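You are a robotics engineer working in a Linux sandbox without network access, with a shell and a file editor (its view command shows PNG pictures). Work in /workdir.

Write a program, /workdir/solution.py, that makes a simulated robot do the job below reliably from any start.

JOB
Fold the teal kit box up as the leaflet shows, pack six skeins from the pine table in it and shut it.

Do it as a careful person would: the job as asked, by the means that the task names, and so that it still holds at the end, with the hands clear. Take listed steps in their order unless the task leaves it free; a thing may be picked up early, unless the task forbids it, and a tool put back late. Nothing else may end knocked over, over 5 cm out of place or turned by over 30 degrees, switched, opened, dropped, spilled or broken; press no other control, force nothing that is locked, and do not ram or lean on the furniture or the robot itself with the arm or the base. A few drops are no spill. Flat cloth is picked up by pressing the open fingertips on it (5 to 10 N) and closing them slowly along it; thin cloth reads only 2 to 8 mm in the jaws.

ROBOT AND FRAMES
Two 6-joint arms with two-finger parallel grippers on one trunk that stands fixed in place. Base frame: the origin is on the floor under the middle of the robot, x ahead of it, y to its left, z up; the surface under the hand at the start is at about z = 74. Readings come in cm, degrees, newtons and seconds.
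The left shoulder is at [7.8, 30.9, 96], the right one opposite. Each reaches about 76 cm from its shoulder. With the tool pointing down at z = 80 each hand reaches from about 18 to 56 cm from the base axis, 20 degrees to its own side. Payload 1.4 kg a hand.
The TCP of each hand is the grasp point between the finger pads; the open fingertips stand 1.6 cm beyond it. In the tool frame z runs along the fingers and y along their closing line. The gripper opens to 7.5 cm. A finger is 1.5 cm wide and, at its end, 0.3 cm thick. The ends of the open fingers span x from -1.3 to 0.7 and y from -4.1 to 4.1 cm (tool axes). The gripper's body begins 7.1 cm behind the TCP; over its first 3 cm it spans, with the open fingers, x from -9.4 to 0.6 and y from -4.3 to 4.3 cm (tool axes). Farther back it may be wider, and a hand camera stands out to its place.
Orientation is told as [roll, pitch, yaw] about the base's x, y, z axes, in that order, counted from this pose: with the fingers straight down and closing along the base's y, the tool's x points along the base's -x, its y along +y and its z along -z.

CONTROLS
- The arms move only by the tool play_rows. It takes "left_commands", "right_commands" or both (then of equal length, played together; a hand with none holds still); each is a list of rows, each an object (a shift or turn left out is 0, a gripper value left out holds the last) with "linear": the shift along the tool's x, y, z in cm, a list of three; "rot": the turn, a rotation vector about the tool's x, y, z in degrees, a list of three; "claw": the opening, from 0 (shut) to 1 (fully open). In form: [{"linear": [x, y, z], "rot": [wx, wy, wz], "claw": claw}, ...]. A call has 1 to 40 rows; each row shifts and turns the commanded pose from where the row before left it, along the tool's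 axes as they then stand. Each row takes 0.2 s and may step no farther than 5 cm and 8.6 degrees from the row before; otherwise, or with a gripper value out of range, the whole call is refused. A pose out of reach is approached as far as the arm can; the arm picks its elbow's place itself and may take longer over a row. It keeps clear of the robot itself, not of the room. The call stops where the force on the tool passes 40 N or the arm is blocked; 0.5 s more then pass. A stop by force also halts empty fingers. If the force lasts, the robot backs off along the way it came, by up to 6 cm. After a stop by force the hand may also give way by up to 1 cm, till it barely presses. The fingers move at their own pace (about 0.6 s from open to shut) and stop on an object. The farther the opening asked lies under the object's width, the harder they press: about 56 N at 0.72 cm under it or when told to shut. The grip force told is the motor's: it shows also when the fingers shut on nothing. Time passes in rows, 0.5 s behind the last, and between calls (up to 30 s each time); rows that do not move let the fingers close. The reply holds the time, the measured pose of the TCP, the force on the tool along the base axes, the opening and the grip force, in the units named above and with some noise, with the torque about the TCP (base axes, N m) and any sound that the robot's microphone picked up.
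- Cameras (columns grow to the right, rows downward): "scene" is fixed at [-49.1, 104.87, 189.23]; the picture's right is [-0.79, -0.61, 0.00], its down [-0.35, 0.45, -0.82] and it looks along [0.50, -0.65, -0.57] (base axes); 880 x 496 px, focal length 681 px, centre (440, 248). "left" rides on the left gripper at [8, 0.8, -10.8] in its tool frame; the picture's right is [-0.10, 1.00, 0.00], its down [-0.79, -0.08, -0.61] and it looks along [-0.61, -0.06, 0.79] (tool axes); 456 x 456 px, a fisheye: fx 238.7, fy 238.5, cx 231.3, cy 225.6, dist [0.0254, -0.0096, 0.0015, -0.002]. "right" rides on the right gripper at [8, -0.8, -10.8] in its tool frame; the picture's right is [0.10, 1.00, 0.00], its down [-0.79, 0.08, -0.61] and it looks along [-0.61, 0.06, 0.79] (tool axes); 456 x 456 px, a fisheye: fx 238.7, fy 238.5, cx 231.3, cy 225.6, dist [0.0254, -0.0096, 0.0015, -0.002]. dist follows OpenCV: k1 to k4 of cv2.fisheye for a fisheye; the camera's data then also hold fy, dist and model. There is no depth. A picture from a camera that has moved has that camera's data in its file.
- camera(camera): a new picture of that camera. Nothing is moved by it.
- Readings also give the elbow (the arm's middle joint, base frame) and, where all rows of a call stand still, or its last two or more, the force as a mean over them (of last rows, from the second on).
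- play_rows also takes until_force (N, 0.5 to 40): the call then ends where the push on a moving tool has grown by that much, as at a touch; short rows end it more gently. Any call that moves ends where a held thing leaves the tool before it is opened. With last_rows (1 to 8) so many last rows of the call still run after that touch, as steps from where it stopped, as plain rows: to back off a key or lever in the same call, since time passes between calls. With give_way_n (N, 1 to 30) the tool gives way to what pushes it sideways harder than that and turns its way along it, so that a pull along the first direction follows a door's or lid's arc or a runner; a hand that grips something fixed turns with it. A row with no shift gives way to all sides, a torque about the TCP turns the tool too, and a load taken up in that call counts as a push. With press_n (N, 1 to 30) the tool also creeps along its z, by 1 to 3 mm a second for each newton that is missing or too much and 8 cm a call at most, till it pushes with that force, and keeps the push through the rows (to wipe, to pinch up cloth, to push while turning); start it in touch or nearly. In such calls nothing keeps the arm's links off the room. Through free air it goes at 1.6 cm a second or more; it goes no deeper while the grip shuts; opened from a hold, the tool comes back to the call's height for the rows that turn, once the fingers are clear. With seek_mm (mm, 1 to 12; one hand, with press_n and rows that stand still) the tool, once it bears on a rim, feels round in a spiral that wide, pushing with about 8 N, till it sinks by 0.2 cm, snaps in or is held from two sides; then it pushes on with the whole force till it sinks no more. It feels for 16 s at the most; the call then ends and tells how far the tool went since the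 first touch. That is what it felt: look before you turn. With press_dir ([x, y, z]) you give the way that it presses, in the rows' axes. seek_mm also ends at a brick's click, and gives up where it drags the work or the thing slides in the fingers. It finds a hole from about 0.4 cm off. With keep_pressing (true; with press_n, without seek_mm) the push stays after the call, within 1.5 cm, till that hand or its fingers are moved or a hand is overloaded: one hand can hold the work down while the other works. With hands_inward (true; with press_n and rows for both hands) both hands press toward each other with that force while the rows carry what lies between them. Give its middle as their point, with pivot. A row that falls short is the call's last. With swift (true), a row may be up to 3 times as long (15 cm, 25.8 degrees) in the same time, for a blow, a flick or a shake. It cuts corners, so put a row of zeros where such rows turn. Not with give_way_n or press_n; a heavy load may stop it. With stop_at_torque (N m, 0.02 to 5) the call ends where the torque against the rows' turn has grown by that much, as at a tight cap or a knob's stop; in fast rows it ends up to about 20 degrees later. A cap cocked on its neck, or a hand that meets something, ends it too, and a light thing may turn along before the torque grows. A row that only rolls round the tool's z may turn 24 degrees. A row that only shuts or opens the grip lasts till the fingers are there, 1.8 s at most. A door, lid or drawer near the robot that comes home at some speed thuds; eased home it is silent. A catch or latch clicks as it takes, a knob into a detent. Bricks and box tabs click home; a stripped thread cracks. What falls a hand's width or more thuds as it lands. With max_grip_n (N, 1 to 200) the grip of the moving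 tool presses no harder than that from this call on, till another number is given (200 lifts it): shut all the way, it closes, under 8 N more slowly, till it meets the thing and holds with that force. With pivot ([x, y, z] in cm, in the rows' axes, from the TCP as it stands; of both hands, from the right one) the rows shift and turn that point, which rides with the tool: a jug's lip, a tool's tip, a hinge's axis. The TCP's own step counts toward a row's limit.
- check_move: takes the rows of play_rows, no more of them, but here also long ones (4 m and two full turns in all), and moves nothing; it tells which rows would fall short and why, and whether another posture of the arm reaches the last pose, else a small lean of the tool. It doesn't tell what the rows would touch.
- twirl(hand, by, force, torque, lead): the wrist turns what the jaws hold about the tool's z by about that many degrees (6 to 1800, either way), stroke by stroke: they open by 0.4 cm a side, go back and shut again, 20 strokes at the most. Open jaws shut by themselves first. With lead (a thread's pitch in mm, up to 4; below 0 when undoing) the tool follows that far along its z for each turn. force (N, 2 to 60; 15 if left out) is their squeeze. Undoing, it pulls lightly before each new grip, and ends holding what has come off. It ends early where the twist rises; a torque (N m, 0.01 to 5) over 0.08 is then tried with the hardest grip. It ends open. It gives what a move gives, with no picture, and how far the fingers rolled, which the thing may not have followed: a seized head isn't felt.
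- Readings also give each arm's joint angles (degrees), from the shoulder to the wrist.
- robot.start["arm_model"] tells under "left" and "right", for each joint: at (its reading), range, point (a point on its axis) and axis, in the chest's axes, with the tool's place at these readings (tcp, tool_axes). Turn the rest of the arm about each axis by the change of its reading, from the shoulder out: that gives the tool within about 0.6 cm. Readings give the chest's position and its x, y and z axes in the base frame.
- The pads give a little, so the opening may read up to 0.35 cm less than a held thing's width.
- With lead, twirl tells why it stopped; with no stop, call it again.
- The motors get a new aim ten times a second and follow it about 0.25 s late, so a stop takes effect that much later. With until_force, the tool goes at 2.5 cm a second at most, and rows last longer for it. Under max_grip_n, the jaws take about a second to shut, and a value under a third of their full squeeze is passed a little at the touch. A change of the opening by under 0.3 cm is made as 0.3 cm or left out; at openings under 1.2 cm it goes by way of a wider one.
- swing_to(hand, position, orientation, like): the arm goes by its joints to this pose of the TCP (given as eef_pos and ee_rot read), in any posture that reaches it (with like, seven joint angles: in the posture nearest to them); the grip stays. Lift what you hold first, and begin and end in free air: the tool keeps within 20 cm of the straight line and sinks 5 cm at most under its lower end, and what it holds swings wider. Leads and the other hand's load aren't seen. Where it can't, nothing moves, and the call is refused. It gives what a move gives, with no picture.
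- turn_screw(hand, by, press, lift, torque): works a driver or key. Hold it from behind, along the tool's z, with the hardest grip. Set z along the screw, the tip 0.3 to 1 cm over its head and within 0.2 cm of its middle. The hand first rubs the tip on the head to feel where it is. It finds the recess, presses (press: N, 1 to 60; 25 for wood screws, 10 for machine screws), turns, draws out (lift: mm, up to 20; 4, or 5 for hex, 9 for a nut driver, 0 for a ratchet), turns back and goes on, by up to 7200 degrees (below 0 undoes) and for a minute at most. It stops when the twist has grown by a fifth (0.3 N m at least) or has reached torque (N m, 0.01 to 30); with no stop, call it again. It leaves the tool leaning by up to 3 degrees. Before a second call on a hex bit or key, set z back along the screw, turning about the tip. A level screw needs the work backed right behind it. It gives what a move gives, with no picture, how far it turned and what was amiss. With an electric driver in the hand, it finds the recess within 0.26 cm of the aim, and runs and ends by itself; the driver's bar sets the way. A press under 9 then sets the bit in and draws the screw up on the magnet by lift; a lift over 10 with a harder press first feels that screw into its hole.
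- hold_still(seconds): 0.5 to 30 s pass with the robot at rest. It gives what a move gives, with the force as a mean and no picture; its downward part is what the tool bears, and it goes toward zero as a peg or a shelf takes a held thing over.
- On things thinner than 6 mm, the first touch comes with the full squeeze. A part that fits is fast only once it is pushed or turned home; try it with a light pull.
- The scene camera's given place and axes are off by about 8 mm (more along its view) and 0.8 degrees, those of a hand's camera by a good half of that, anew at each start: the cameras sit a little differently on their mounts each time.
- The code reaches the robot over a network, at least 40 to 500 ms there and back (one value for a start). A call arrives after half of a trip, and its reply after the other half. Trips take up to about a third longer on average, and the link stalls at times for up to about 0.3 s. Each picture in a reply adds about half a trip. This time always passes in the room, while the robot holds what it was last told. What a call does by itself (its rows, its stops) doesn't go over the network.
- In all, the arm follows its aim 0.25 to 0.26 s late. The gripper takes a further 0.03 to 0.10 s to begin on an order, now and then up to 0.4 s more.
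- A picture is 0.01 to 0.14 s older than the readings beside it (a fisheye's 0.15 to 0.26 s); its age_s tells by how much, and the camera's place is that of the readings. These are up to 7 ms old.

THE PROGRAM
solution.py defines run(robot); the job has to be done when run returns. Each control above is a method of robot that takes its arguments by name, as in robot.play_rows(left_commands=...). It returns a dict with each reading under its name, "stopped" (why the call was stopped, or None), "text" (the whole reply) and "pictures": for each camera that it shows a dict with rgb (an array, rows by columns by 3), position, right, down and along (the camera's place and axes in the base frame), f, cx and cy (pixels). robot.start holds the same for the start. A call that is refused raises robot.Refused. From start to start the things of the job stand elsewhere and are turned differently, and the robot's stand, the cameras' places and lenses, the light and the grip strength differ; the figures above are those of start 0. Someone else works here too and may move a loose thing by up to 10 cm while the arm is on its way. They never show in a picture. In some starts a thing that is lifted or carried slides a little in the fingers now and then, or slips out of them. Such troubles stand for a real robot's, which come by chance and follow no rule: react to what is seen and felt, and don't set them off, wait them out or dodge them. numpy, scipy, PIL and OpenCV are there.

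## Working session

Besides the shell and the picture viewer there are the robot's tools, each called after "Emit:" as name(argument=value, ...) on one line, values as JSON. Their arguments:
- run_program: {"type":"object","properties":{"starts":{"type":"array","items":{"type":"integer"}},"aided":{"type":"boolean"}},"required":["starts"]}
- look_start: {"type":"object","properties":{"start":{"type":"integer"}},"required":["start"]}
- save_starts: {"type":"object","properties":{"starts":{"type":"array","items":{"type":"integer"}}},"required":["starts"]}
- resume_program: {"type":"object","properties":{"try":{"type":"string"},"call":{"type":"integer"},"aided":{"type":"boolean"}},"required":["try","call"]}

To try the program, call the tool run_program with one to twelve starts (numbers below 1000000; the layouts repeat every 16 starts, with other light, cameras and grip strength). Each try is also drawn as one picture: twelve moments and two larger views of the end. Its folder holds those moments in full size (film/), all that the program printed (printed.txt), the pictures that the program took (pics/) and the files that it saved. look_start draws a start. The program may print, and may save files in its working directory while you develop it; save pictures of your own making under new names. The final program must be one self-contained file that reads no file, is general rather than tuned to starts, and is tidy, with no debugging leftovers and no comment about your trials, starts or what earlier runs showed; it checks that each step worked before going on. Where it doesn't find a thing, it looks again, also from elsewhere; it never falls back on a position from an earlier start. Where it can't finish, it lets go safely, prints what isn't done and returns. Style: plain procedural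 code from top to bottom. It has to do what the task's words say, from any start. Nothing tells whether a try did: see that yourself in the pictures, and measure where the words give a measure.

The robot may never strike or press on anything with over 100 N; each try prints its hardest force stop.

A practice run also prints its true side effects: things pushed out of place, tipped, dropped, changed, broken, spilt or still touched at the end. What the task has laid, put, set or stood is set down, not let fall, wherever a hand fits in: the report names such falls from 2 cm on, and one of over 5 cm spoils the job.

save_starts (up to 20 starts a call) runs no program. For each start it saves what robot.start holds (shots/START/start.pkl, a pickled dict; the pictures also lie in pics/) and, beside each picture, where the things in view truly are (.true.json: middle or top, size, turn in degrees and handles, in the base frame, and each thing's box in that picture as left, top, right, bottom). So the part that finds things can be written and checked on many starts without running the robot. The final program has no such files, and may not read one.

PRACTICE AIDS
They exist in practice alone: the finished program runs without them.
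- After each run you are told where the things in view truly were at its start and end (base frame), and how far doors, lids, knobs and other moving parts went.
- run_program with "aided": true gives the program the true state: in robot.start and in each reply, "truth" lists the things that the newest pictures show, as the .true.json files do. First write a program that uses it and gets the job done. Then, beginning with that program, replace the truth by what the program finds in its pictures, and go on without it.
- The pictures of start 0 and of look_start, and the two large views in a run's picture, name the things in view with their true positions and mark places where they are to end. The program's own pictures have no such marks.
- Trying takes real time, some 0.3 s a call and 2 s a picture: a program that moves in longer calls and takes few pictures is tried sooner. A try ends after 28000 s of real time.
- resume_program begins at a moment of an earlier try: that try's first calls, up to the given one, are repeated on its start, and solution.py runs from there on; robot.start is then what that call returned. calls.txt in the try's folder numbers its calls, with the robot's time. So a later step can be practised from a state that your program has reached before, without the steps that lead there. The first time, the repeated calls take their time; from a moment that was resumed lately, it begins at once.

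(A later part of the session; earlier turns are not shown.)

Emit:
run_program(starts=[7,8,9,10,11,12,13,14,15,16], aided=true)

```text
start 7: the program ran to its end; ended at 1297 s after 750 calls; force stops 0; side effects: none; picture: runs/073_start7/film.png
truly, at the start (base frame, cm): teal kit box middle [38.8, 3.0, 74.1], turned -88.0 degrees; skein middle [23.3, -20.6, 75.3], turned -82.0 degrees; teal kit box inside top [39.0, 3.0, 74.3], turned -88.0 degrees; skein middle [47.6, 26.2, 75.3], turned -132.0 degrees; skein middle [30.4, 23.2, 75.3], turned -168.0 degrees; skein middle [47.4, -24.0, 75.3], turned 50.0 degrees; skein middle [39.3, 24.1, 75.3], turned -139.0 degrees; skein middle [30.8, -19.7, 75.3], turned -31.0 degrees; teal kit box right front ear middle [29.7, -9.3, 74.1], turned to -0.0 degrees (shut 90.0, open 0.0); teal kit box right side middle [39.2, -9.0, 74.1], turned to 0.0 degrees (shut 90.0, open 0.0); teal kit box left side middle [38.5, 15.0, 74.1], turned to 0.0 degrees (shut 90.0, open 0.0); teal kit box left front ear middle [29.0, 14.7, 74.1], turned to -0.0 degrees (shut 90.0, open 0.0); teal kit box front wall middle [29.5, 2.7, 74.1], turned to -0.0 degrees (shut 90.0, open 0.0); teal kit box wall top middle [26.8, 2.7, 74.1], turned to -0.0 degrees (shut 90.0, open 0.0); teal kit box inner wall middle [24.2, 2.6, 74.1], turned to -0.0 degrees (shut 90.0, open 0.0); teal kit box right back ear middle [48.4, -8.7, 74.1], turned to 0.0 degrees (shut 90.0, open 0.0)
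truly, at the end (base frame, cm): teal kit box middle [33.6, 0.6, 74.1], turned -91.0 degrees; teal kit box inside top [33.7, 0.6, 74.3], turned -91.0 degrees; leaf pair middle [27.5, 41.8, 79.5], turned 0.0 degrees; teal kit box left side middle [33.7, 10.3, 76.5], turned to 89.6 degrees (shut 90.0, open 0.0); teal kit box left lid wing middle [34.1, 9.8, 76.8], turned to 92.5 degrees (shut 90.0, open 0.0); teal kit box right side middle [33.5, -9.0, 76.5], turned to 89.6 degrees (shut 90.0, open 0.0); leaf pair middle [27.5, 47.0, 79.5], turned 0.0 degrees; leaf pair middle [27.5, 52.2, 79.5], turned 0.0 degrees; teal kit box lid middle [34.3, 0.6, 78.6], turned to 94.8 degrees (shut 90.0, open 0.0); teal kit box wall top middle [27.0, 0.7, 78.9], turned to 79.6 degrees (shut 90.0, open 0.0); teal kit box inner wall middle [27.3, 0.7, 76.7], turned to 99.4 degrees (shut 90.0, open 0.0); teal kit box lid flap middle [27.8, 0.7, 76.4], turned to 84.9 degrees (shut 90.0, open 0.0); teal kit box front wall middle [26.6, 0.7, 76.5], turned to 89.5 degrees (shut 90.0, open 0.0); leaf stand middle [27.5, 52.2, 75.5], turned -90.0 degrees; teal kit box back wall middle [40.6, 0.6, 76.5], turned to 87.6 degrees (shut 90.0, open 0.0); leaf pair middle [27.5, 57.4, 79.5], turned 0.0 degrees
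truly, parts that move: teal kit box right front ear turns from 90 (shut) to 0 (open) degrees: -0 at the start, -75.6 to 150.8 on the way, 89.6 at the end; teal kit box right side turns from 90 (shut) to 0 (open) degrees: 0 at the start, 0 to 159.9 on the way, 89.6 at the end; teal kit box left side turns from 90 (shut) to 0 (open) degrees: 0 at the start, 0 to 160.3 on the way, 89.6 at the end; teal kit box left front ear turns from 90 (shut) to 0 (open) degrees: -0 at the start, -76.9 to 150.5 on the way, 89.6 at the end; teal kit box front wall turns from 90 (shut) to 0 (open) degrees: -0 at the start, -0 to 90.6 on the way, 89.5 at the end; teal kit box wall top turns from 90 (shut) to 0 (open) degrees: -0 at the start, -0.1 to 97.9 on the way, 79.6 at the end; teal kit box inner wall turns from 90 (shut) to 0 (open) degrees: -0 at the start, -0 to 109.3 on the way, 99.4 at the end; teal kit box right back ear turns from 90 (shut) to 0 (open) degrees: 0 at the start, -75.5 to 151 on the way, 89.4 at the end

start 8: the program ran to its end; ended at 1563 s after 808 calls; force stops 0; side effects: none; picture: runs/073_start8/film.png
truly, at the start (base frame, cm): teal kit box middle [36.8, -2.6, 74.1], turned -85.0 degrees; skein middle [54.0, 17.4, 75.3], turned -85.0 degrees; teal kit box inside top [37.0, -2.6, 74.3], turned -85.0 degrees; skein middle [35.5, -32.7, 75.3], turned -12.0 degrees; skein middle [46.3, -30.7, 75.3], turned 2.0 degrees; skein middle [27.8, -30.8, 75.3], turned -63.0 degrees; skein middle [44.5, 14.6, 75.4], turned -140.0 degrees; skein middle [35.1, 17.0, 75.3], turned -178.0 degrees; leaf pair middle [27.5, 42.2, 79.5], turned 0.0 degrees; leaf pair middle [27.5, 47.4, 79.5], turned 0.0 degrees; leaf pair middle [27.5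, 37.0, 79.5], turned 0.0 degrees; leaf pair middle [27.5, 52.6, 79.5], turned 0.0 degrees; leaf stand middle [27.5, 42.2, 75.5], turned -90.0 degrees; leaf pair middle [27.5, 31.8, 79.5], turned 0.0 degrees; teal kit box right front ear middle [28.5, -15.5, 74.1], turned to -0.0 degrees (shut 90.0, open 0.0); teal kit box right side middle [37.9, -14.6, 74.1], turned to 0.0 degrees (shut 90.0, open 0.0)
truly, at the end (base frame, cm): teal kit box inside top [33.5, 0.9, 74.3], turned -92.0 degrees; leaf pair middle [27.5, 31.8, 79.5], turned 0.0 degrees; leaf pair middle [27.5, 37.0, 79.5], turned 0.0 degrees; leaf pair middle [27.5, 42.2, 79.5], turned 0.0 degrees; teal kit box left side middle [33.6, 10.6, 76.5], turned to 89.8 degrees (shut 90.0, open 0.0); teal kit box left lid wing middle [34.1, 9.9, 76.7], turned to 94.9 degrees (shut 90.0, open 0.0); leaf stand middle [27.5, 42.2, 75.5], turned -90.0 degrees; teal kit box right side middle [33.0, -8.7, 76.5], turned to 89.8 degrees (shut 90.0, open 0.0); leaf pair middle [27.5, 47.4, 79.5], turned 0.0 degrees; teal kit box wall top middle [26.7, 1.1, 78.9], turned to 82.3 degrees (shut 90.0, open 0.0); teal kit box lid middle [34.0, 0.9, 78.5], turned to 95.4 degrees (shut 90.0, open 0.0); leaf pair middle [27.5, 52.6, 79.5], turned 0.0 degrees; teal kit box inner wall middle [27.1, 1.1, 76.6], turned to 96.8 degrees (shut 90.0, open 0.0); teal kit box lid flap middle [27.5, 1.1, 76.3], turned to 84.2 degrees (shut 90.0, open 0.0); teal kit box front wall middle [26.4, 1.1, 76.5], turned to 89.4 degrees (shut 90.0, open 0.0); teal kit box back wall middle [40.3, 0.7, 76.5], turned to 87.5 degrees (shut 90.0, open 0.0)
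truly, parts that move: teal kit box right front ear turns from 90 (shut) to 0 (open) degrees: -0 at the start, -77.7 to 150.8 on the way, 89.6 at the end; teal kit box right side turns from 90 (shut) to 0 (open) degrees: 0 at the start, 0 to 160.5 on the way, 89.8 at the end; teal kit box right back ear turns from 90 (shut) to 0 (open) degrees: 0 at the start, -77.6 to 151.2 on the way, 89.7 at the end; teal kit box left side turns from 90 (shut) to 0 (open) degrees: -0 at the start, -0 to 159.7 on the way, 89.8 at the end; teal kit box left back ear turns from 90 (shut) to 0 (open) degrees: -0 at the start, -75 to 151.6 on the way, 89.7 at the end; teal kit box back wall turns from 90 (shut) to 0 (open) degrees: 0 at the start, -0.9 to 90.5 on the way, 87.5 at the end; teal kit box left front ear turns from 90 (shut) to 0 (open) degrees: -0 at the start, -75 to 151.1 on the way, 89.6 at the end; teal kit box front wall turns from 90 (shut) to 0 (open) degrees: -0 at the start, -0 to 90.6 on the way, 89.4 at the end

start 9: the program ran to its end; ended at 868 s after 562 calls; force stops 0; side effects: none; picture: runs/073_start9/film.png
truly, at the start (base frame, cm): teal kit box middle [46.7, -0.7, 74.1], turned -90.0 degrees; skein middle [46.6, 21.4, 75.3], turned -173.0 degrees; teal kit box inside top [46.8, -0.7, 74.3], turned -90.0 degrees; skein middle [35.9, -21.1, 75.3], turned -96.0 degrees; skein middle [64.6, 22.0, 75.3], turned -119.0 degrees; skein middle [41.5, -27.6, 75.3], turned 1.0 degrees; skein middle [54.9, 18.9, 75.3], turned -139.0 degrees; skein middle [49.8, -30.9, 75.3], turned 54.0 degrees; leaf pair middle [37.5, 52.4, 79.5], turned 0.0 degrees; leaf pair middle [37.5, 47.2, 79.5], turned 0.0 degrees; leaf pair middle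 [37.5, 57.6, 79.5], turned 0.0 degrees; leaf pair middle [37.5, 42.0, 79.5], turned 0.0 degrees; leaf stand middle [37.5, 47.2, 75.5], turned -90.0 degrees; leaf pair middle [37.5, 36.8, 79.5], turned 0.0 degrees; white planter middle [49.5, 59.5, 76.7], turned -90.0 degrees; teal kit box right front ear middle [37.2, -12.8, 74.1], turned to -0.0 degrees (shut 90.0, open 0.0)
truly, at the end (base frame, cm): teal kit box middle [40.0, -5.2, 74.2], turned -91.0 degrees; skein middle [29.8, -28.9, 75.3], turned -102.0 degrees; teal kit box inside top [40.2, -5.2, 74.3], turned -91.0 degrees; skein middle [29.6, 18.6, 75.3], turned -116.0 degrees; skein middle [41.5, -27.6, 75.3], turned 1.0 degrees; skein middle [49.8, -30.9, 75.3], turned 54.0 degrees; leaf pair middle [37.5, 36.8, 79.5], turned 0.0 degrees; teal kit box right side middle [39.9, -14.8, 76.5], turned to 90.1 degrees (shut 90.0, open 0.0); leaf pair middle [37.5, 42.0, 79.5], turned 0.0 degrees; teal kit box right front ear middle [33.4, -11.8, 76.5], turned to 89.6 degrees (shut 90.0, open 0.0); teal kit box right back ear middle [48.5, -16.7, 76.5], turned to -41.1 degrees (shut 90.0, open 0.0); teal kit box wall top middle [33.4, -5.1, 78.9], turned to 81.9 degrees (shut 90.0, open 0.0); leaf pair middle [37.5, 47.2, 79.5], turned 0.0 degrees; teal kit box inner wall middle [33.8, -5.1, 76.6], turned to 97.1 degrees (shut 90.0, open 0.0); teal kit box front wall middle [33.1, -5.1, 76.5], turned to 89.4 degrees (shut 90.0, open 0.0); leaf stand middle [37.5, 47.2, 75.5], turned -90.0 degrees
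truly, parts that move: teal kit box right front ear turns from 90 (shut) to 0 (open) degrees: -0 at the start, -74.6 to 150.1 on the way, 89.6 at the end; teal kit box left front ear turns from 90 (shut) to 0 (open) degrees: -0 at the start, -77.1 to 150.4 on the way, 89.6 at the end; teal kit box left side turns from 90 (shut) to 0 (open) degrees: 0 at the start, 0 to 160.3 on the way, 90.1 at the end; teal kit box inner wall turns from 90 (shut) to 0 (open) degrees: -0 at the start, -0.2 to 109 on the way, 97.1 at the end; teal kit box right side turns from 90 (shut) to 0 (open) degrees: 0 at the start, 0 to 159.6 on the way, 90.1 at the end; teal kit box front wall turns from 90 (shut) to 0 (open) degrees: -0 at the start, -0 to 90.6 on the way, 89.4 at the end; teal kit box wall top turns from 90 (shut) to 0 (open) degrees: -0 at the start, -0.6 to 98.3 on the way, 81.9 at the end; teal kit box left back ear turns from 90 (shut) to 0 (open) degrees: 0 at the start, -77 to 0 on the way, -42.9 at the end
GAVE UP GiveUp('the inner wall is not locked')

start 10: the program ran to its end; ended at 1436 s after 782 calls; force stops 0; side effects: none; picture: runs/073_start10/film.png
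truly, at the start (base frame, cm): teal kit box middle [31.9, 6.9, 74.1], turned -95.0 degrees; skein middle [36.8, -20.1, 75.3], turned -8.0 degrees; teal kit box inside top [32.1, 6.9, 74.3], turned -95.0 degrees; skein middle [44.7, -22.2, 75.3], turned 25.0 degrees; skein middle [36.7, 27.1, 75.3], turned 170.0 degrees; skein middle [44.9, 26.3, 75.3], turned -143.0 degrees; skein middle [55.2, 25.4, 75.3], turned -120.0 degrees; skein middle [21.8, -16.5, 75.3], turned -42.0 degrees; teal kit box left side middle [33.1, 18.9, 74.1], turned to 0.0 degrees (shut 90.0, open 0.0); teal kit box left back ear middle [42.2, 18.0, 74.1], turned to 0.0 degrees (shut 90.0, open 0.0); teal kit box left front ear middle [23.6, 19.8, 74.1], turned to -0.0 degrees (shut 90.0, open 0.0); teal kit box back wall middle [41.2, 6.0, 74.1], turned to -0.0 degrees (shut 90.0, open 0.0); teal kit box front wall middle [22.7, 7.8, 74.1], turned to -0.0 degrees (shut 90.0, open 0.0); teal kit box left lid wing middle [51.2, 16.1, 74.1], turned to 0.0 degrees (shut 90.0, open 0.0); leaf pair middle [27.5, 41.8, 79.5], turned 0.0 degrees; teal kit box wall top middle [20.0, 8.1, 74.1], turned to -0.0 degrees (shut 90.0, open 0.0)
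truly, at the end (base frame, cm): teal kit box inside top [34.4, 1.9, 74.3], turned -95.0 degrees; leaf pair middle [27.5, 41.8, 79.5], turned 0.0 degrees; teal kit box left side middle [35.1, 11.5, 76.5], turned to 89.8 degrees (shut 90.0, open 0.0); teal kit box left lid wing middle [35.6, 10.9, 76.7], turned to 94.9 degrees (shut 90.0, open 0.0); teal kit box right side middle [33.3, -7.7, 76.5], turned to 89.7 degrees (shut 90.0, open 0.0); leaf pair middle [27.5, 47.0, 79.5], turned 0.0 degrees; teal kit box wall top middle [27.7, 2.5, 78.9], turned to 82.1 degrees (shut 90.0, open 0.0); teal kit box lid middle [34.9, 1.8, 78.5], turned to 95.4 degrees (shut 90.0, open 0.0); teal kit box inner wall middle [28.0, 2.5, 76.6], turned to 96.9 degrees (shut 90.0, open 0.0); teal kit box front wall middle [27.3, 2.6, 76.5], turned to 89.4 degrees (shut 90.0, open 0.0); leaf pair middle [27.5, 52.2, 79.5], turned 0.0 degrees; teal kit box lid flap middle [28.5, 2.4, 76.3], turned to 84.2 degrees (shut 90.0, open 0.0); leaf stand middle [27.5, 52.2, 75.5], turned -90.0 degrees; teal kit box back wall middle [41.2, 1.2, 76.5], turned to 87.5 degrees (shut 90.0, open 0.0); leaflet middle [63.2, -35.2, 87.3], turned -88.0 degrees; leaf pair middle [27.5, 57.4, 79.5], turned 0.0 degrees
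truly, parts that move: teal kit box left side turns from 90 (shut) to 0 (open) degrees: 0 at the start, 0 to 160.1 on the way, 89.8 at the end; teal kit box left back ear turns from 90 (shut) to 0 (open) degrees: 0 at the start, -76.3 to 150.3 on the way, 89.7 at the end; teal kit box left front ear turns from 90 (shut) to 0 (open) degrees: -0 at the start, -76.4 to 151 on the way, 89.6 at the end; teal kit box back wall turns from 90 (shut) to 0 (open) degrees: -0 at the start, -0.9 to 90.5 on the way, 87.5 at the end; teal kit box front wall turns from 90 (shut) to 0 (open) degrees: -0 at the start, -0 to 90.6 on the way, 89.4 at the end; teal kit box left lid wing turns from 90 (shut) to 0 (open) degrees: 0 at the start, -1.4 to 162.5 on the way, 94.9 at the end; teal kit box wall top turns from 90 (shut) to 0 (open) degrees: -0 at the start, -0.1 to 98.2 on the way, 82.1 at the end; teal kit box right side turns from 90 (shut) to 0 (open) degrees: 0 at the start, 0 to 159.8 on the way, 89.7 at the end

start 11: the program ran to its end; ended at 787 s after 499 calls; force stops 0; side effects: none; picture: runs/073_start11/film.png
truly, at the start (base frame, cm): teal kit box middle [37.2, 6.8, 74.1], turned -91.0 degrees; skein middle [50.5, 26.7, 75.3], turned -84.0 degrees; teal kit box inside top [37.4, 6.8, 74.3], turned -91.0 degrees; skein middle [27.3, -16.4, 75.3], turned -53.0 degrees; skein middle [38.5, -15.7, 75.3], turned -5.0 degrees; skein middle [48.7, -16.3, 75.3], turned 33.0 degrees; skein middle [30.5, 31.8, 75.3], turned 164.0 degrees; skein middle [39.3, 32.1, 75.3], turned -128.0 degrees; teal kit box left side middle [37.5, 18.8, 74.1], turned to 0.0 degrees (shut 90.0, open 0.0); teal kit box left front ear middle [28.0, 19.0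, 74.1], turned to -0.0 degrees (shut 90.0, open 0.0); teal kit box left back ear middle [46.7, 18.6, 74.1], turned to 0.0 degrees (shut 90.0, open 0.0); teal kit box front wall middle [27.9, 7.0, 74.1], turned to -0.0 degrees (shut 90.0, open 0.0); teal kit box wall top middle [25.3, 7.0, 74.1], turned to -0.0 degrees (shut 90.0, open 0.0); teal kit box inner wall middle [22.6, 7.1, 74.1], turned to -0.0 degrees (shut 90.0, open 0.0); short flipper middle [33.6, -52.7, 75.0], turned -87.0 degrees; long flipper middle [24.2, -53.0, 74.9], turned -94.0 degrees
truly, at the end (base frame, cm): teal kit box middle [40.5, 4.8, 74.1], turned -90.0 degrees; skein middle [30.3, -19.0, 75.3], turned -113.0 degrees; teal kit box inside top [40.7, 4.8, 74.3], turned -90.0 degrees; skein middle [29.9, -25.7, 75.3], turned -4.0 degrees; skein middle [29.9, -32.7, 75.3], turned 33.0 degrees; skein middle [30.5, 31.8, 75.3], turned 164.0 degrees; skein middle [39.3, 32.1, 75.3], turned -128.0 degrees; skein middle [50.5, 26.7, 75.3], turned -84.0 degrees; teal kit box left side middle [40.5, 14.4, 76.5], turned to 90.0 degrees (shut 90.0, open 0.0); leaf pair middle [27.5, 46.8, 79.5], turned 0.0 degrees; teal kit box wall top middle [33.9, 4.7, 78.9], turned to 81.4 degrees (shut 90.0, open 0.0); teal kit box left back ear middle [49.0, 16.3, 76.5], turned to -41.7 degrees (shut 90.0, open 0.0); teal kit box inner wall middle [34.3, 4.7, 76.6], turned to 97.6 degrees (shut 90.0, open 0.0); teal kit box front wall middle [33.6, 4.7, 76.5], turned to 89.5 degrees (shut 90.0, open 0.0); teal kit box right side middle [40.6, -4.8, 76.5], turned to 91.3 degrees (shut 90.0, open 0.0); leaf pair middle [27.5, 52.0, 79.5], turned 0.0 degrees
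truly, parts that move: teal kit box left side turns from 90 (shut) to 0 (open) degrees: 0 at the start, 0 to 159.7 on the way, 90 at the end; teal kit box left front ear turns from 90 (shut) to 0 (open) degrees: -0 at the start, -75.2 to 151 on the way, 89.6 at the end; teal kit box left back ear turns from 90 (shut) to 0 (open) degrees: 0 at the start, -75.2 to 0.2 on the way, -41.7 at the end; teal kit box front wall turns from 90 (shut) to 0 (open) degrees: -0 at the start, -0 to 90.6 on the way, 89.5 at the end; teal kit box wall top turns from 90 (shut) to 0 (open) degrees: -0 at the start, -0 to 98.5 on the way, 81.4 at the end; teal kit box inner wall turns from 90 (shut) to 0 (open) degrees: -0 at the start, -0 to 111.2 on the way, 97.6 at the end; teal kit box back wall turns from 90 (shut) to 0 (open) degrees: -0 at the start, -1 to 0.9 on the way, 0 at the end; teal kit box right side turns from 90 (shut) to 0 (open) degrees: 0 at the start, 0 to 159.8 on the way, 91.3 at the end
GAVE UP GiveUp('the inner wall is not locked')

start 12: the program ran to its end; ended at 1329 s after 799 calls; force stops 0; side effects: none; picture: runs/073_start12/film.png
truly, at the start (base frame, cm): teal kit box middle [43.7, -4.8, 74.1], turned -82.0 degrees; skein middle [48.4, 17.5, 75.3], turned -141.0 degrees; teal kit box inside top [43.9, -4.8, 74.3], turned -82.0 degrees; skein middle [38.5, -29.1, 75.3], turned -38.0 degrees; skein middle [61.2, 16.5, 75.3], turned -87.0 degrees; skein middle [49.5, -33.5, 75.3], turned 11.0 degrees; skein middle [27.2, -27.0, 75.3], turned -55.0 degrees; skein middle [37.1, 18.2, 75.3], turned 175.0 degrees; leaf pair middle [32.5, 47.4, 79.5], turned 0.0 degrees; leaf pair middle [32.5, 52.6, 79.5], turned 0.0 degrees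; leaf pair middle [32.5, 42.2, 79.5], turned 0.0 degrees; leaf pair middle [32.5, 37.0, 79.5], turned 0.0 degrees; teal kit box right front ear middle [35.9, -18.0, 74.1], turned to -0.0 degrees (shut 90.0, open 0.0); leaf stand middle [32.5, 42.2, 75.5], turned -90.0 degrees; white planter middle [44.5, 54.5, 76.7], turned -90.0 degrees; leaf pair middle [32.5, 31.8, 79.5], turned 0.0 degrees
truly, at the end (base frame, cm): teal kit box inside top [34.1, 1.2, 74.3], turned -90.0 degrees; leaf pair middle [32.5, 31.8, 79.5], turned 0.0 degrees; leaf pair middle [32.5, 37.0, 79.5], turned 0.0 degrees; leaf pair middle [32.5, 42.2, 79.5], turned 0.0 degrees; teal kit box left side middle [34.0, 10.8, 76.5], turned to 89.7 degrees (shut 90.0, open 0.0); teal kit box left lid wing middle [34.5, 10.2, 76.8], turned to 93.2 degrees (shut 90.0, open 0.0); leaf stand middle [32.5, 42.2, 75.5], turned -90.0 degrees; teal kit box right side middle [33.9, -8.5, 76.5], turned to 89.7 degrees (shut 90.0, open 0.0); leaf pair middle [32.5, 47.4, 79.5], turned 0.0 degrees; leaf pair middle [32.5, 52.6, 79.5], turned 0.0 degrees; teal kit box wall top middle [27.4, 1.2, 78.9], turned to 78.8 degrees (shut 90.0, open 0.0); teal kit box lid middle [34.7, 1.1, 78.5], turned to 94.9 degrees (shut 90.0, open 0.0); teal kit box inner wall middle [27.8, 1.2, 76.7], turned to 100.1 degrees (shut 90.0, open 0.0); teal kit box lid flap middle [28.2, 1.2, 76.3], turned to 84.8 degrees (shut 90.0, open 0.0); teal kit box front wall middle [27.0, 1.2, 76.5], turned to 89.5 degrees (shut 90.0, open 0.0); teal kit box back wall middle [41.0, 1.1, 76.5], turned to 87.8 degrees (shut 90.0, open 0.0)
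truly, parts that move: teal kit box right front ear turns from 90 (shut) to 0 (open) degrees: -0 at the start, -76.9 to 151.3 on the way, 89.6 at the end; teal kit box right side turns from 90 (shut) to 0 (open) degrees: 0 at the start, 0 to 160.3 on the way, 89.7 at the end; teal kit box wall top turns from 90 (shut) to 0 (open) degrees: -0 at the start, -0.3 to 98 on the way, 78.8 at the end; teal kit box front wall turns from 90 (shut) to 0 (open) degrees: -0 at the start, -0 to 90.6 on the way, 89.5 at the end; teal kit box inner wall turns from 90 (shut) to 0 (open) degrees: -0 at the start, -0 to 109.9 on the way, 100.1 at the end; teal kit box left side turns from 90 (shut) to 0 (open) degrees: 0 at the start, 0 to 160 on the way, 89.7 at the end; teal kit box left front ear turns from 90 (shut) to 0 (open) degrees: -0 at the start, -75.9 to 150.8 on the way, 89.6 at the end; teal kit box left back ear turns from 90 (shut) to 0 (open) degrees: 0 at the start, -75.9 to 151.5 on the way, 90 at the end

start 13: the program ran to its end; ended at 557 s after 330 calls; force stops 0; side effects: none; picture: runs/073_start13/film.png
truly, at the start (base frame, cm): teal kit box middle [39.3, -2.9, 74.1], turned -81.0 degrees; skein middle [27.8, -26.4, 75.3], turned -69.0 degrees; teal kit box inside top [39.4, -2.9, 74.3], turned -81.0 degrees; skein middle [54.0, 23.6, 75.3], turned -97.0 degrees; skein middle [27.9, 20.9, 75.3], turned -180.0 degrees; skein middle [47.5, -26.8, 75.3], turned 8.0 degrees; skein middle [44.5, 20.1, 75.3], turned -111.0 degrees; skein middle [38.9, -27.1, 75.3], turned -27.0 degrees; teal kit box left front ear middle [27.9, 7.4, 74.1], turned to -0.0 degrees (shut 90.0, open 0.0); teal kit box left side middle [37.3, 9.0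, 74.1], turned to 0.0 degrees (shut 90.0, open 0.0); teal kit box front wall middle [30.1, -4.4, 74.1], turned to -0.0 degrees (shut 90.0, open 0.0); teal kit box left back ear middle [46.4, 10.4, 74.1], turned to 0.0 degrees (shut 90.0, open 0.0); teal kit box wall top middle [27.5, -4.8, 74.1], turned to -0.0 degrees (shut 90.0, open 0.0); teal kit box inner wall middle [24.8, -5.3, 74.1], turned to -0.0 degrees (shut 90.0, open 0.0); teal kit box right front ear middle [31.9, -16.3, 74.1], turned to -0.0 degrees (shut 90.0, open 0.0); teal kit box back wall middle [48.4, -1.4, 74.1], turned to -0.0 degrees (shut 90.0, open 0.0)
truly, at the end (base frame, cm): teal kit box middle [35.0, -3.9, 74.2], turned -91.0 degrees; skein middle [30.2, 24.2, 75.3], turned -180.0 degrees; teal kit box inside top [35.2, -3.9, 74.3], turned -91.0 degrees; skein middle [37.2, 24.0, 75.3], turned -110.0 degrees; skein middle [27.8, -26.4, 75.3], turned -69.0 degrees; skein middle [47.5, -26.8, 75.3], turned 8.0 degrees; skein middle [38.9, -27.1, 75.3], turned -27.0 degrees; skein middle [54.0, 23.6, 75.3], turned -97.0 degrees; leaf pair middle [27.5, 36.8, 79.5], turned 0.0 degrees; teal kit box right side middle [34.7, -13.6, 76.5], turned to 89.0 degrees (shut 90.0, open 0.0); leaf pair middle [27.5, 42.0, 79.5], turned 0.0 degrees; teal kit box right back ear middle [43.3, -15.5, 76.5], turned to -39.9 degrees (shut 90.0, open 0.0); teal kit box right front ear middle [28.2, -10.5, 76.6], turned to 88.4 degrees (shut 90.0, open 0.0); leaf pair middle [27.5, 47.2, 79.5], turned 0.0 degrees; teal kit box left side middle [35.2, 5.7, 76.5], turned to 90.6 degrees (shut 90.0, open 0.0); leaf stand middle [27.5, 47.2, 75.5], turned -90.0 degrees
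truly, parts that move: teal kit box left front ear turns from 90 (shut) to 0 (open) degrees: -0 at the start, -75.6 to 150.9 on the way, 88.2 at the end; teal kit box left side turns from 90 (shut) to 0 (open) degrees: 0 at the start, 0 to 159.9 on the way, 90.6 at the end; teal kit box front wall turns from 90 (shut) to 0 (open) degrees: -0 at the start, -0 to 28 on the way, 11.2 at the end; teal kit box left back ear turns from 90 (shut) to 0 (open) degrees: 0 at the start, -75.6 to 0.1 on the way, -41.8 at the end; teal kit box wall top turns from 90 (shut) to 0 (open) degrees: -0 at the start, -0 to 1 on the way, 0.7 at the end; teal kit box inner wall turns from 90 (shut) to 0 (open) degrees: -0 at the start, -0 to 1.1 on the way, 0.9 at the end; teal kit box right front ear turns from 90 (shut) to 0 (open) degrees: -0 at the start, -76 to 151.2 on the way, 88.4 at the end; teal kit box back wall turns from 90 (shut) to 0 (open) degrees: -0 at the start, -0.9 to 6.4 on the way, 0 at the end
GAVE UP GiveUp('the inner wall is not locked')

start 14: the program ran to its end; ended at 1668 s after 932 calls; force stops 0; side effects: none; picture: runs/073_start14/film.png
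truly, at the start (base frame, cm): teal kit box middle [37.6, -0.9, 74.1], turned -81.0 degrees; skein middle [39.2, -24.3, 75.3], turned -27.0 degrees; teal kit box inside top [37.8, -0.9, 74.3], turned -81.0 degrees; skein middle [47.1, -21.5, 75.3], turned 6.0 degrees; skein middle [30.0, -23.0, 75.3], turned -75.0 degrees; skein middle [53.0, 19.8, 75.3], turned -93.0 degrees; skein middle [29.1, 19.1, 75.3], turned -178.0 degrees; skein middle [40.4, 20.4, 75.3], turned -125.0 degrees; teal kit box right front ear middle [30.2, -14.3, 74.1], turned to -0.0 degrees (shut 90.0, open 0.0); teal kit box right side middle [39.6, -12.8, 74.1], turned to 0.0 degrees (shut 90.0, open 0.0); teal kit box front wall middle [28.5, -2.4, 74.1], turned to -0.0 degrees (shut 90.0, open 0.0); teal kit box wall top middle [25.8, -2.9, 74.1], turned to -0.0 degrees (shut 90.0, open 0.0); teal kit box inner wall middle [23.2, -3.3, 74.1], turned to -0.0 degrees (shut 90.0, open 0.0); teal kit box right back ear middle [48.7, -11.3, 74.1], turned to 0.0 degrees (shut 90.0, open 0.0); teal kit box left front ear middle [26.3, 9.4, 74.1], turned to -0.0 degrees (shut 90.0, open 0.0); teal kit box left side middle [35.7, 10.9, 74.1], turned to 0.0 degrees (shut 90.0, open 0.0)
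truly, at the end (base frame, cm): teal kit box middle [22.3, 2.0, 74.1], turned -99.0 degrees; skein middle [21.2, 8.6, 75.6], turned 167.0 degrees; teal kit box inside top [22.4, 2.0, 74.3], turned -99.0 degrees; skein middle [25.2, 1.6, 75.6], turned -136.0 degrees; skein middle [19.8, 2.6, 75.6], turned -10.0 degrees; skein middle [26.2, 7.5, 75.6], turned -103.0 degrees; skein middle [24.3, -4.2, 75.6], turned -36.0 degrees; skein middle [18.9, -3.2, 75.6], turned -115.0 degrees; teal kit box right side middle [20.8, -7.6, 76.5], turned to 88.8 degrees (shut 90.0, open 0.0); teal kit box right back ear middle [27.8, -6.0, 76.5], turned to 88.6 degrees (shut 90.0, open 0.0); teal kit box right lid wing middle [32.6, -8.9, 82.6], turned to 89.3 degrees (shut 90.0, open 0.0); teal kit box wall top middle [15.8, 3.0, 78.9], turned to 80.3 degrees (shut 90.0, open 0.0); teal kit box inner wall middle [16.1, 2.9, 76.7], turned to 98.7 degrees (shut 90.0, open 0.0); teal kit box front wall middle [15.4, 3.1, 76.5], turned to 89.5 degrees (shut 90.0, open 0.0); teal kit box lid flap middle [36.2, -0.1, 89.2], turned to 64.5 degrees (shut 90.0, open 0.0); teal kit box lid middle [35.5, 0.0, 81.8], turned to 52.4 degrees (shut 90.0, open 0.0)
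truly, parts that move: teal kit box right front ear turns from 90 (shut) to 0 (open) degrees: -0 at the start, -74.7 to 151.5 on the way, 89.6 at the end; teal kit box right side turns from 90 (shut) to 0 (open) degrees: 0 at the start, 0 to 159.6 on the way, 88.8 at the end; teal kit box front wall turns from 90 (shut) to 0 (open) degrees: -0 at the start, -0 to 90.6 on the way, 89.5 at the end; teal kit box wall top turns from 90 (shut) to 0 (open) degrees: -0 at the start, -0 to 98.3 on the way, 80.3 at the end; teal kit box inner wall turns from 90 (shut) to 0 (open) degrees: -0 at the start, -0 to 112.1 on the way, 98.7 at the end; teal kit box right back ear turns from 90 (shut) to 0 (open) degrees: 0 at the start, -74.7 to 150.5 on the way, 88.6 at the end; teal kit box left front ear turns from 90 (shut) to 0 (open) degrees: -0 at the start, -76.9 to 150.7 on the way, 89.6 at the end; teal kit box left side turns from 90 (shut) to 0 (open) degrees: 0 at the start, 0 to 160.3 on the way, 88.8 at the end
GAVE UP Mishap('a hand fell short')

start 15: the program ran to its end; ended at 1361 s after 773 calls; force stops 0; side effects: none; picture: runs/073_start15/film.png
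truly, at the start (base frame, cm): teal kit box middle [43.9, 3.3, 74.1], turned -80.0 degrees; skein middle [49.0, -23.9, 75.3], turned 23.0 degrees; teal kit box inside top [44.1, 3.3, 74.3], turned -80.0 degrees; skein middle [55.5, 25.9, 75.3], turned -87.0 degrees; skein middle [38.5, -22.6, 75.3], turned -45.0 degrees; skein middle [34.8, 25.8, 75.3], turned 178.0 degrees; skein middle [29.4, -16.7, 75.3], turned -39.0 degrees; skein middle [44.5, 26.0, 75.3], turned -138.0 degrees; teal kit box right front ear middle [36.6, -10.2, 74.1], turned to -0.0 degrees (shut 90.0, open 0.0); teal kit box right side middle [45.9, -8.6, 74.1], turned to 0.0 degrees (shut 90.0, open 0.0); teal kit box left front ear middle [32.5, 13.5, 74.1], turned to -0.0 degrees (shut 90.0, open 0.0); teal kit box wall top middle [32.1, 1.3, 74.1], turned to -0.0 degrees (shut 90.0, open 0.0); teal kit box front wall middle [34.8, 1.7, 74.1], turned to -0.0 degrees (shut 90.0, open 0.0); teal kit box inner wall middle [29.5, 0.8, 74.1], turned to -0.0 degrees (shut 90.0, open 0.0); teal kit box left side middle [41.9, 15.1, 74.1], turned to 0.0 degrees (shut 90.0, open 0.0); teal kit box right back ear middle [55.0, -7.0, 74.1], turned to 0.0 degrees (shut 90.0, open 0.0)
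truly, at the end (base frame, cm): teal kit box inside top [33.5, 0.7, 74.3], turned -90.0 degrees; leaf pair middle [32.5, 41.8, 79.5], turned 0.0 degrees; teal kit box left side middle [33.4, 10.3, 76.5], turned to 90.1 degrees (shut 90.0, open 0.0); teal kit box left lid wing middle [33.9, 9.9, 76.7], turned to 89.9 degrees (shut 90.0, open 0.0); teal kit box right side middle [33.4, -9.0, 76.5], turned to 89.7 degrees (shut 90.0, open 0.0); leaf pair middle [32.5, 47.0, 79.5], turned 0.0 degrees; leaf pair middle [32.5, 52.2, 79.5], turned 0.0 degrees; teal kit box lid middle [34.1, 0.7, 78.5], turned to 95.2 degrees (shut 90.0, open 0.0); teal kit box wall top middle [26.8, 0.6, 78.9], turned to 80.7 degrees (shut 90.0, open 0.0); leaf stand middle [32.5, 52.2, 75.5], turned -90.0 degrees; teal kit box inner wall middle [27.1, 0.6, 76.7], turned to 98.4 degrees (shut 90.0, open 0.0); teal kit box lid flap middle [27.6, 0.7, 76.3], turned to 84.4 degrees (shut 90.0, open 0.0); teal kit box front wall middle [26.4, 0.6, 76.5], turned to 89.5 degrees (shut 90.0, open 0.0); teal kit box back wall middle [40.4, 0.7, 76.5], turned to 87.7 degrees (shut 90.0, open 0.0); leaf pair middle [32.5, 57.4, 79.5], turned 0.0 degrees; long flipper middle [29.2, -58.0, 74.9], turned -94.0 degrees
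truly, parts that move: teal kit box right front ear turns from 90 (shut) to 0 (open) degrees: -0 at the start, -76.1 to 151.1 on the way, 89.6 at the end; teal kit box right side turns from 90 (shut) to 0 (open) degrees: 0 at the start, 0 to 160 on the way, 89.7 at the end; teal kit box left front ear turns from 90 (shut) to 0 (open) degrees: -0 at the start, -76.6 to 150.7 on the way, 89.6 at the end; teal kit box wall top turns from 90 (shut) to 0 (open) degrees: -0 at the start, -0.4 to 98.3 on the way, 80.7 at the end; teal kit box front wall turns from 90 (shut) to 0 (open) degrees: -0 at the start, -0 to 90.6 on the way, 89.5 at the end; teal kit box inner wall turns from 90 (shut) to 0 (open) degrees: -0 at the start, -0 to 110 on the way, 98.4 at the end; teal kit box left side turns from 90 (shut) to 0 (open) degrees: 0 at the start, 0 to 160.2 on the way, 90.1 at the end; teal kit box right back ear turns from 90 (shut) to 0 (open) degrees: 0 at the start, -76 to 151.2 on the way, 89.4 at the end

start 16: the program ran to its end; ended at 1420 s after 803 calls; force stops 0; side effects: none; picture: runs/073_start16/film.png
truly, at the start (base frame, cm): teal kit box middle [45.6, -8.0, 74.1], turned -67.0 degrees; skein middle [35.0, -28.5, 75.3], turned -88.0 degrees; teal kit box inside top [45.8, -8.0, 74.3], turned -67.0 degrees; skein middle [45.0, 17.9, 75.3], turned 171.0 degrees; skein middle [42.3, -30.1, 75.3], turned -27.0 degrees; skein middle [53.2, 16.0, 75.3], turned -110.0 degrees; skein middle [52.6, -27.5, 75.3], turned 31.0 degrees; skein middle [67.1, 16.0, 75.3], turned -102.0 degrees; leaf pair middle [37.5, 47.4, 79.5], turned 0.0 degrees; leaf pair middle [37.5, 52.6, 79.5], turned 0.0 degrees; leaf pair middle [37.5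, 42.2, 79.5], turned 0.0 degrees; leaf pair middle [37.5, 37.0, 79.5], turned 0.0 degrees; teal kit box right front ear middle [41.5, -22.8, 74.1], turned to -0.0 degrees (shut 90.0, open 0.0); leaf stand middle [37.5, 42.2, 75.5], turned -90.0 degrees; white planter middle [49.5, 54.5, 76.7], turned -90.0 degrees; teal kit box inner wall middle [32.2, -13.7, 74.1], turned to -0.0 degrees (shut 90.0, open 0.0)
truly, at the end (base frame, cm): teal kit box middle [33.4, 0.7, 74.1], turned -93.0 degrees; leaf pair middle [37.5, 31.8, 79.5], turned 0.0 degrees; leaf pair middle [37.5, 37.0, 79.5], turned 0.0 degrees; leaf pair middle [37.5, 42.2, 79.5], turned 0.0 degrees; teal kit box left lid wing middle [34.4, 9.8, 77.3], turned to 94.0 degrees (shut 90.0, open 0.0); teal kit box left side middle [34.0, 10.4, 76.5], turned to 90.4 degrees (shut 90.0, open 0.0); teal kit box right lid wing middle [33.3, -8.3, 77.3], turned to 94.9 degrees (shut 90.0, open 0.0); teal kit box right side middle [32.9, -8.9, 76.5], turned to 89.3 degrees (shut 90.0, open 0.0); leaf stand middle [37.5, 42.2, 75.5], turned -90.0 degrees; leaf pair middle [37.5, 47.4, 79.5], turned 0.0 degrees; teal kit box lid middle [34.2, 0.7, 79.0], turned to 91.0 degrees (shut 90.0, open 0.0); teal kit box wall top middle [26.8, 1.1, 78.9], turned to 79.6 degrees (shut 90.0, open 0.0); teal kit box lid flap middle [27.7, 1.1, 77.3], turned to 88.3 degrees (shut 90.0, open 0.0); leaf pair middle [37.5, 52.6, 79.5], turned 0.0 degrees; teal kit box inner wall middle [27.2, 1.1, 76.7], turned to 99.4 degrees (shut 90.0, open 0.0); teal kit box front wall middle [26.5, 1.1, 76.5], turned to 89.5 degrees (shut 90.0, open 0.0)
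truly, parts that move: teal kit box right front ear turns from 90 (shut) to 0 (open) degrees: -0 at the start, -76.7 to 150.7 on the way, 89.6 at the end; teal kit box inner wall turns from 90 (shut) to 0 (open) degrees: -0 at the start, -0 to 111.9 on the way, 99.4 at the end; teal kit box wall top turns from 90 (shut) to 0 (open) degrees: -0 at the start, -0.2 to 98.2 on the way, 79.6 at the end; teal kit box front wall turns from 90 (shut) to 0 (open) degrees: -0 at the start, -0 to 90.6 on the way, 89.5 at the end; teal kit box right side turns from 90 (shut) to 0 (open) degrees: 0 at the start, 0 to 160.2 on the way, 89.3 at the end; teal kit box left side turns from 90 (shut) to 0 (open) degrees: 0 at the start, 0 to 160.4 on the way, 90.4 at the end; teal kit box left front ear turns from 90 (shut) to 0 (open) degrees: -0 at the start, -77.2 to 149.9 on the way, 89.6 at the end; teal kit box left back ear turns from 90 (shut) to 0 (open) degrees: 0 at the start, -77.1 to 151.3 on the way, 89.4 at the end
```

```bash
cd /workdir
ls -l --time-style=full-iso runs/073_start*/log.txt | awk '{print $7,$9}'; for k in 7 8 9 10 11 12 13 14 15 16; do echo == $k; grep -E 'MARK|GAVE|BACKOFF|CAL|TEXT' runs/073_start$k/log.txt | awk '/MARK/{printf "%s:%s ", $2, $4; next} {print ""; print substr($0,1,130)}' ; echo; done | grep -v '^$' | grep -v 'CAL.*\[\] 0'
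```

```text
08:02:25.989776592 runs/073_start10/log.txt
07:49:13.012699215 runs/073_start11/log.txt
08:00:30.878192199 runs/073_start12/log.txt
07:41:55.364004037 runs/073_start13/log.txt
08:06:45.421073396 runs/073_start14/log.txt
08:00:49.055328051 runs/073_start15/log.txt
08:02:44.441376565 runs/073_start16/log.txt
07:59:55.931479161 runs/073_start7/log.txt
08:04:25.739092756 runs/073_start8/log.txt
07:51:30.785587468 runs/073_start9/log.txt
== 7
   CAL [7, 7] ['0.02', '-0.01'] 0.21 38.8,2.9,1.7 -0.2,0.4,-0.2,0.4,0.6,-1.8,0.0,-0.1,-0.0 -0.4,0.5,0.3,0.9,-1.6,-1.9,0.6,-0.4,0.0
get_ready:75 fold_sides:161 fold_front_ears:203 start_front:219 
   TEXT ['heard: click, click']
lock_front:273 fold_back_ears:329 start_back:345 fold_left_wing:412 fold_right_wing:466 fold_flap:503 pack:713 shut:750 
== 8
   CAL [7, 7] ['0.17', '0.17'] 0.24 36.7,-2.7,5.4 0.2,0.2,0.3,2.0,1.5,-1.9,0.9,-0.2,-0.2 0.1,0.7,0.0,-1.0,0.4,0.7,-0.3,-0.2,0.3
get_ready:103 fold_sides:182 fold_front_ears:224 start_front:240 lock_front:305 fold_back_ears:361 start_back:377 fold_left_wing:444 fold_right_wing:511 fold_flap:535 
   BACKOFF Mishap('the skein is not where it was')
pack:771 
   TEXT ['heard: click, click']
shut:808 
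== 9
   CAL [7, 7] [] 1.24 46.7,-0.6,0.6 -0.4,0.4,0.3,1.1,-0.3,-1.3,0.7,-0.0,0.1 -0.2,0.7,0.2,1.6,1.2,-1.9,0.7,0.4,0.3
   CAL [7, 7] ['0.06', '-0.10'] 0.31 46.5,-0.7,0.2 -0.1,0.5,-0.1,1.6,-0.1,-1.5,0.7,0.1,0.0 0.1,0.5,0.3,1.7,1.0,-1.3,0.8,0.2,0.0
   BACKOFF Mishap('no skein in the jaws')
get_ready:180 fold_sides:269 fold_front_ears:311 start_front:329 
   TEXT ['heard: click, click']
GAVE UP GiveUp('the inner wall is not locked')
failed_lock_front:562 
== 10
   CAL [7, 7] ['0.06', '0.22'] 0.29 31.8,6.8,-5.0 0.6,0.0,0.2,-0.1,2.4,1.8,-0.0,0.0,-0.1 0.4,-0.2,0.2,0.2,-0.2,-2.0,0.2,-0.4,-0.3
get_ready:101 fold_sides:187 fold_front_ears:229 start_front:245 lock_front:310 fold_back_ears:366 start_back:382 fold_left_wing:449 fold_right_wing:503 fold_flap:527 pack:745 
   TEXT ['the right forearm leant on something, up to 5 N']
   TEXT ['heard: click, click']
shut:782 
== 11
   CAL [7, 7] ['-0.13', '0.08'] 0.23 37.1,6.7,-1.1 0.0,0.9,-0.5,2.9,0.1,-1.1,1.1,0.3,-0.1 0.3,0.5,0.7,1.1,0.7,0.3,0.7,-0.4,0.0
get_ready:145 fold_sides:233 fold_front_ears:275 start_front:291 
   TEXT ['heard: click, click']
GAVE UP GiveUp('the inner wall is not locked')
failed_lock_front:499 
== 12
   CAL [7, 7] ['0.25', '-0.00'] 0.22 43.5,-4.8,8.0 -0.1,0.7,-0.2,-0.6,-0.2,-0.5,-0.3,0.1,0.2 -0.1,0.7,0.4,0.6,-0.6,1.4,0.5,-0.4,0.
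get_ready:104 fold_sides:192 fold_front_ears:234 start_front:250 
   TEXT ['heard: click, click']
lock_front:304 fold_back_ears:359 start_back:375 fold_left_wing:442 fold_right_wing:496 fold_flap:533 pack:762 shut:799 
== 13
   CAL [7, 7] ['0.12', '-0.24'] 0.23 39.3,-3.0,9.7 -0.1,0.1,1.0,0.2,0.3,2.9,0.5,0.3,0.0 -0.3,0.9,0.7,0.8,-0.2,1.0,0.8,-0.2,0.4
get_ready:88 fold_sides:175 fold_front_ears:217 
   TEXT ['stopped in row 9 (right hand): the held thing left the tool; the commanded pose is now the measured one']
start_front:250 
   TEXT ["left hand out of reach, approached as far as the arm can: row 2 (row 2: the arm would meet the robot's body; short by 1.
   BACKOFF Mishap('a hand fell short')
   TEXT ["left hand out of reach, approached as far as the arm can: row 2 (row 2: the arm would meet the robot's body; short by 1.
   BACKOFF Mishap('a hand fell short')
   TEXT ["left hand out of reach, approached as far as the arm can: row 2 (row 2: the arm would meet the robot's body; short by 2.
   BACKOFF Mishap('a hand fell short')
   TEXT ["left hand out of reach, approached as far as the arm can: row 2 (row 2: the arm would meet the robot's body; short by 2.
   BACKOFF Mishap('a hand fell short')
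GAVE UP GiveUp('the inner wall is not locked')
failed_lock_front:330 
== 14
   CAL [7, 7] ['0.09', '-0.10'] 0.19 37.6,-0.9,9.0 -0.1,0.4,0.5,-0.5,-0.4,-2.3,0.1,0.2,0.2 -0.1,0.9,0.1,4.1,-0.8,-2.5,1.7,-0.3,0.0
get_ready:112 fold_sides:193 fold_front_ears:235 start_front:251 lock_front:318 fold_back_ears:374 start_back:390 fold_left_wing:457 fold_right_wing:511 fold_flap:535 pack:831 
   TEXT ['heard: click, click']
   TEXT ["right hand out of reach, approached as far as the arm can: row 8 (row 8: the arm would meet the robot's body; short by 2
   BACKOFF Mishap('a hand fell short')
   TEXT ["right hand out of reach, approached as far as the arm can: row 1 (row 1: the arm would meet the robot's body; short by 0
   BACKOFF Mishap('a hand fell short')
   TEXT ["right hand out of reach, approached as far as the arm can: row 1 (row 1: the arm would meet the robot's body; short by 0
GAVE UP Mishap('a hand fell short')
failed_shut:932 
== 15
   CAL [7, 7] ['0.03', '0.00'] 0.48 43.9,3.2,9.6 -0.3,0.5,0.1,1.3,-0.5,-1.1,0.6,0.0,0.0 -0.3,0.5,0.1,1.1,-0.6,-3.3,0.5,0.1,0.1
get_ready:89 fold_sides:176 fold_front_ears:218 start_front:234 
   TEXT ['heard: click, click']
lock_front:299 fold_back_ears:355 start_back:371 fold_left_wing:442 
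   TEXT ['stopped in row 1 (right hand): the held thing left the tool; the commanded pose is now the measured one']
fold_right_wing:497 fold_flap:521 pack:736 shut:773 
== 16
   CAL [7, 7] ['0.30', '-0.29'] 0.31 45.5,-8.2,22.6 -0.2,0.7,-0.7,-3.6,0.2,-0.8,-1.7,0.1,0.1 0.0,0.5,0.3,-1.5,0.6,-5.1,-0.6,0.3,0.
get_ready:110 fold_sides:194 fold_front_ears:236 start_front:252 
   TEXT ['heard: click, click']
lock_front:317 fold_back_ears:373 start_back:389 fold_left_wing:456 fold_right_wing:523 fold_flap:547 pack:763 shut:803 
```

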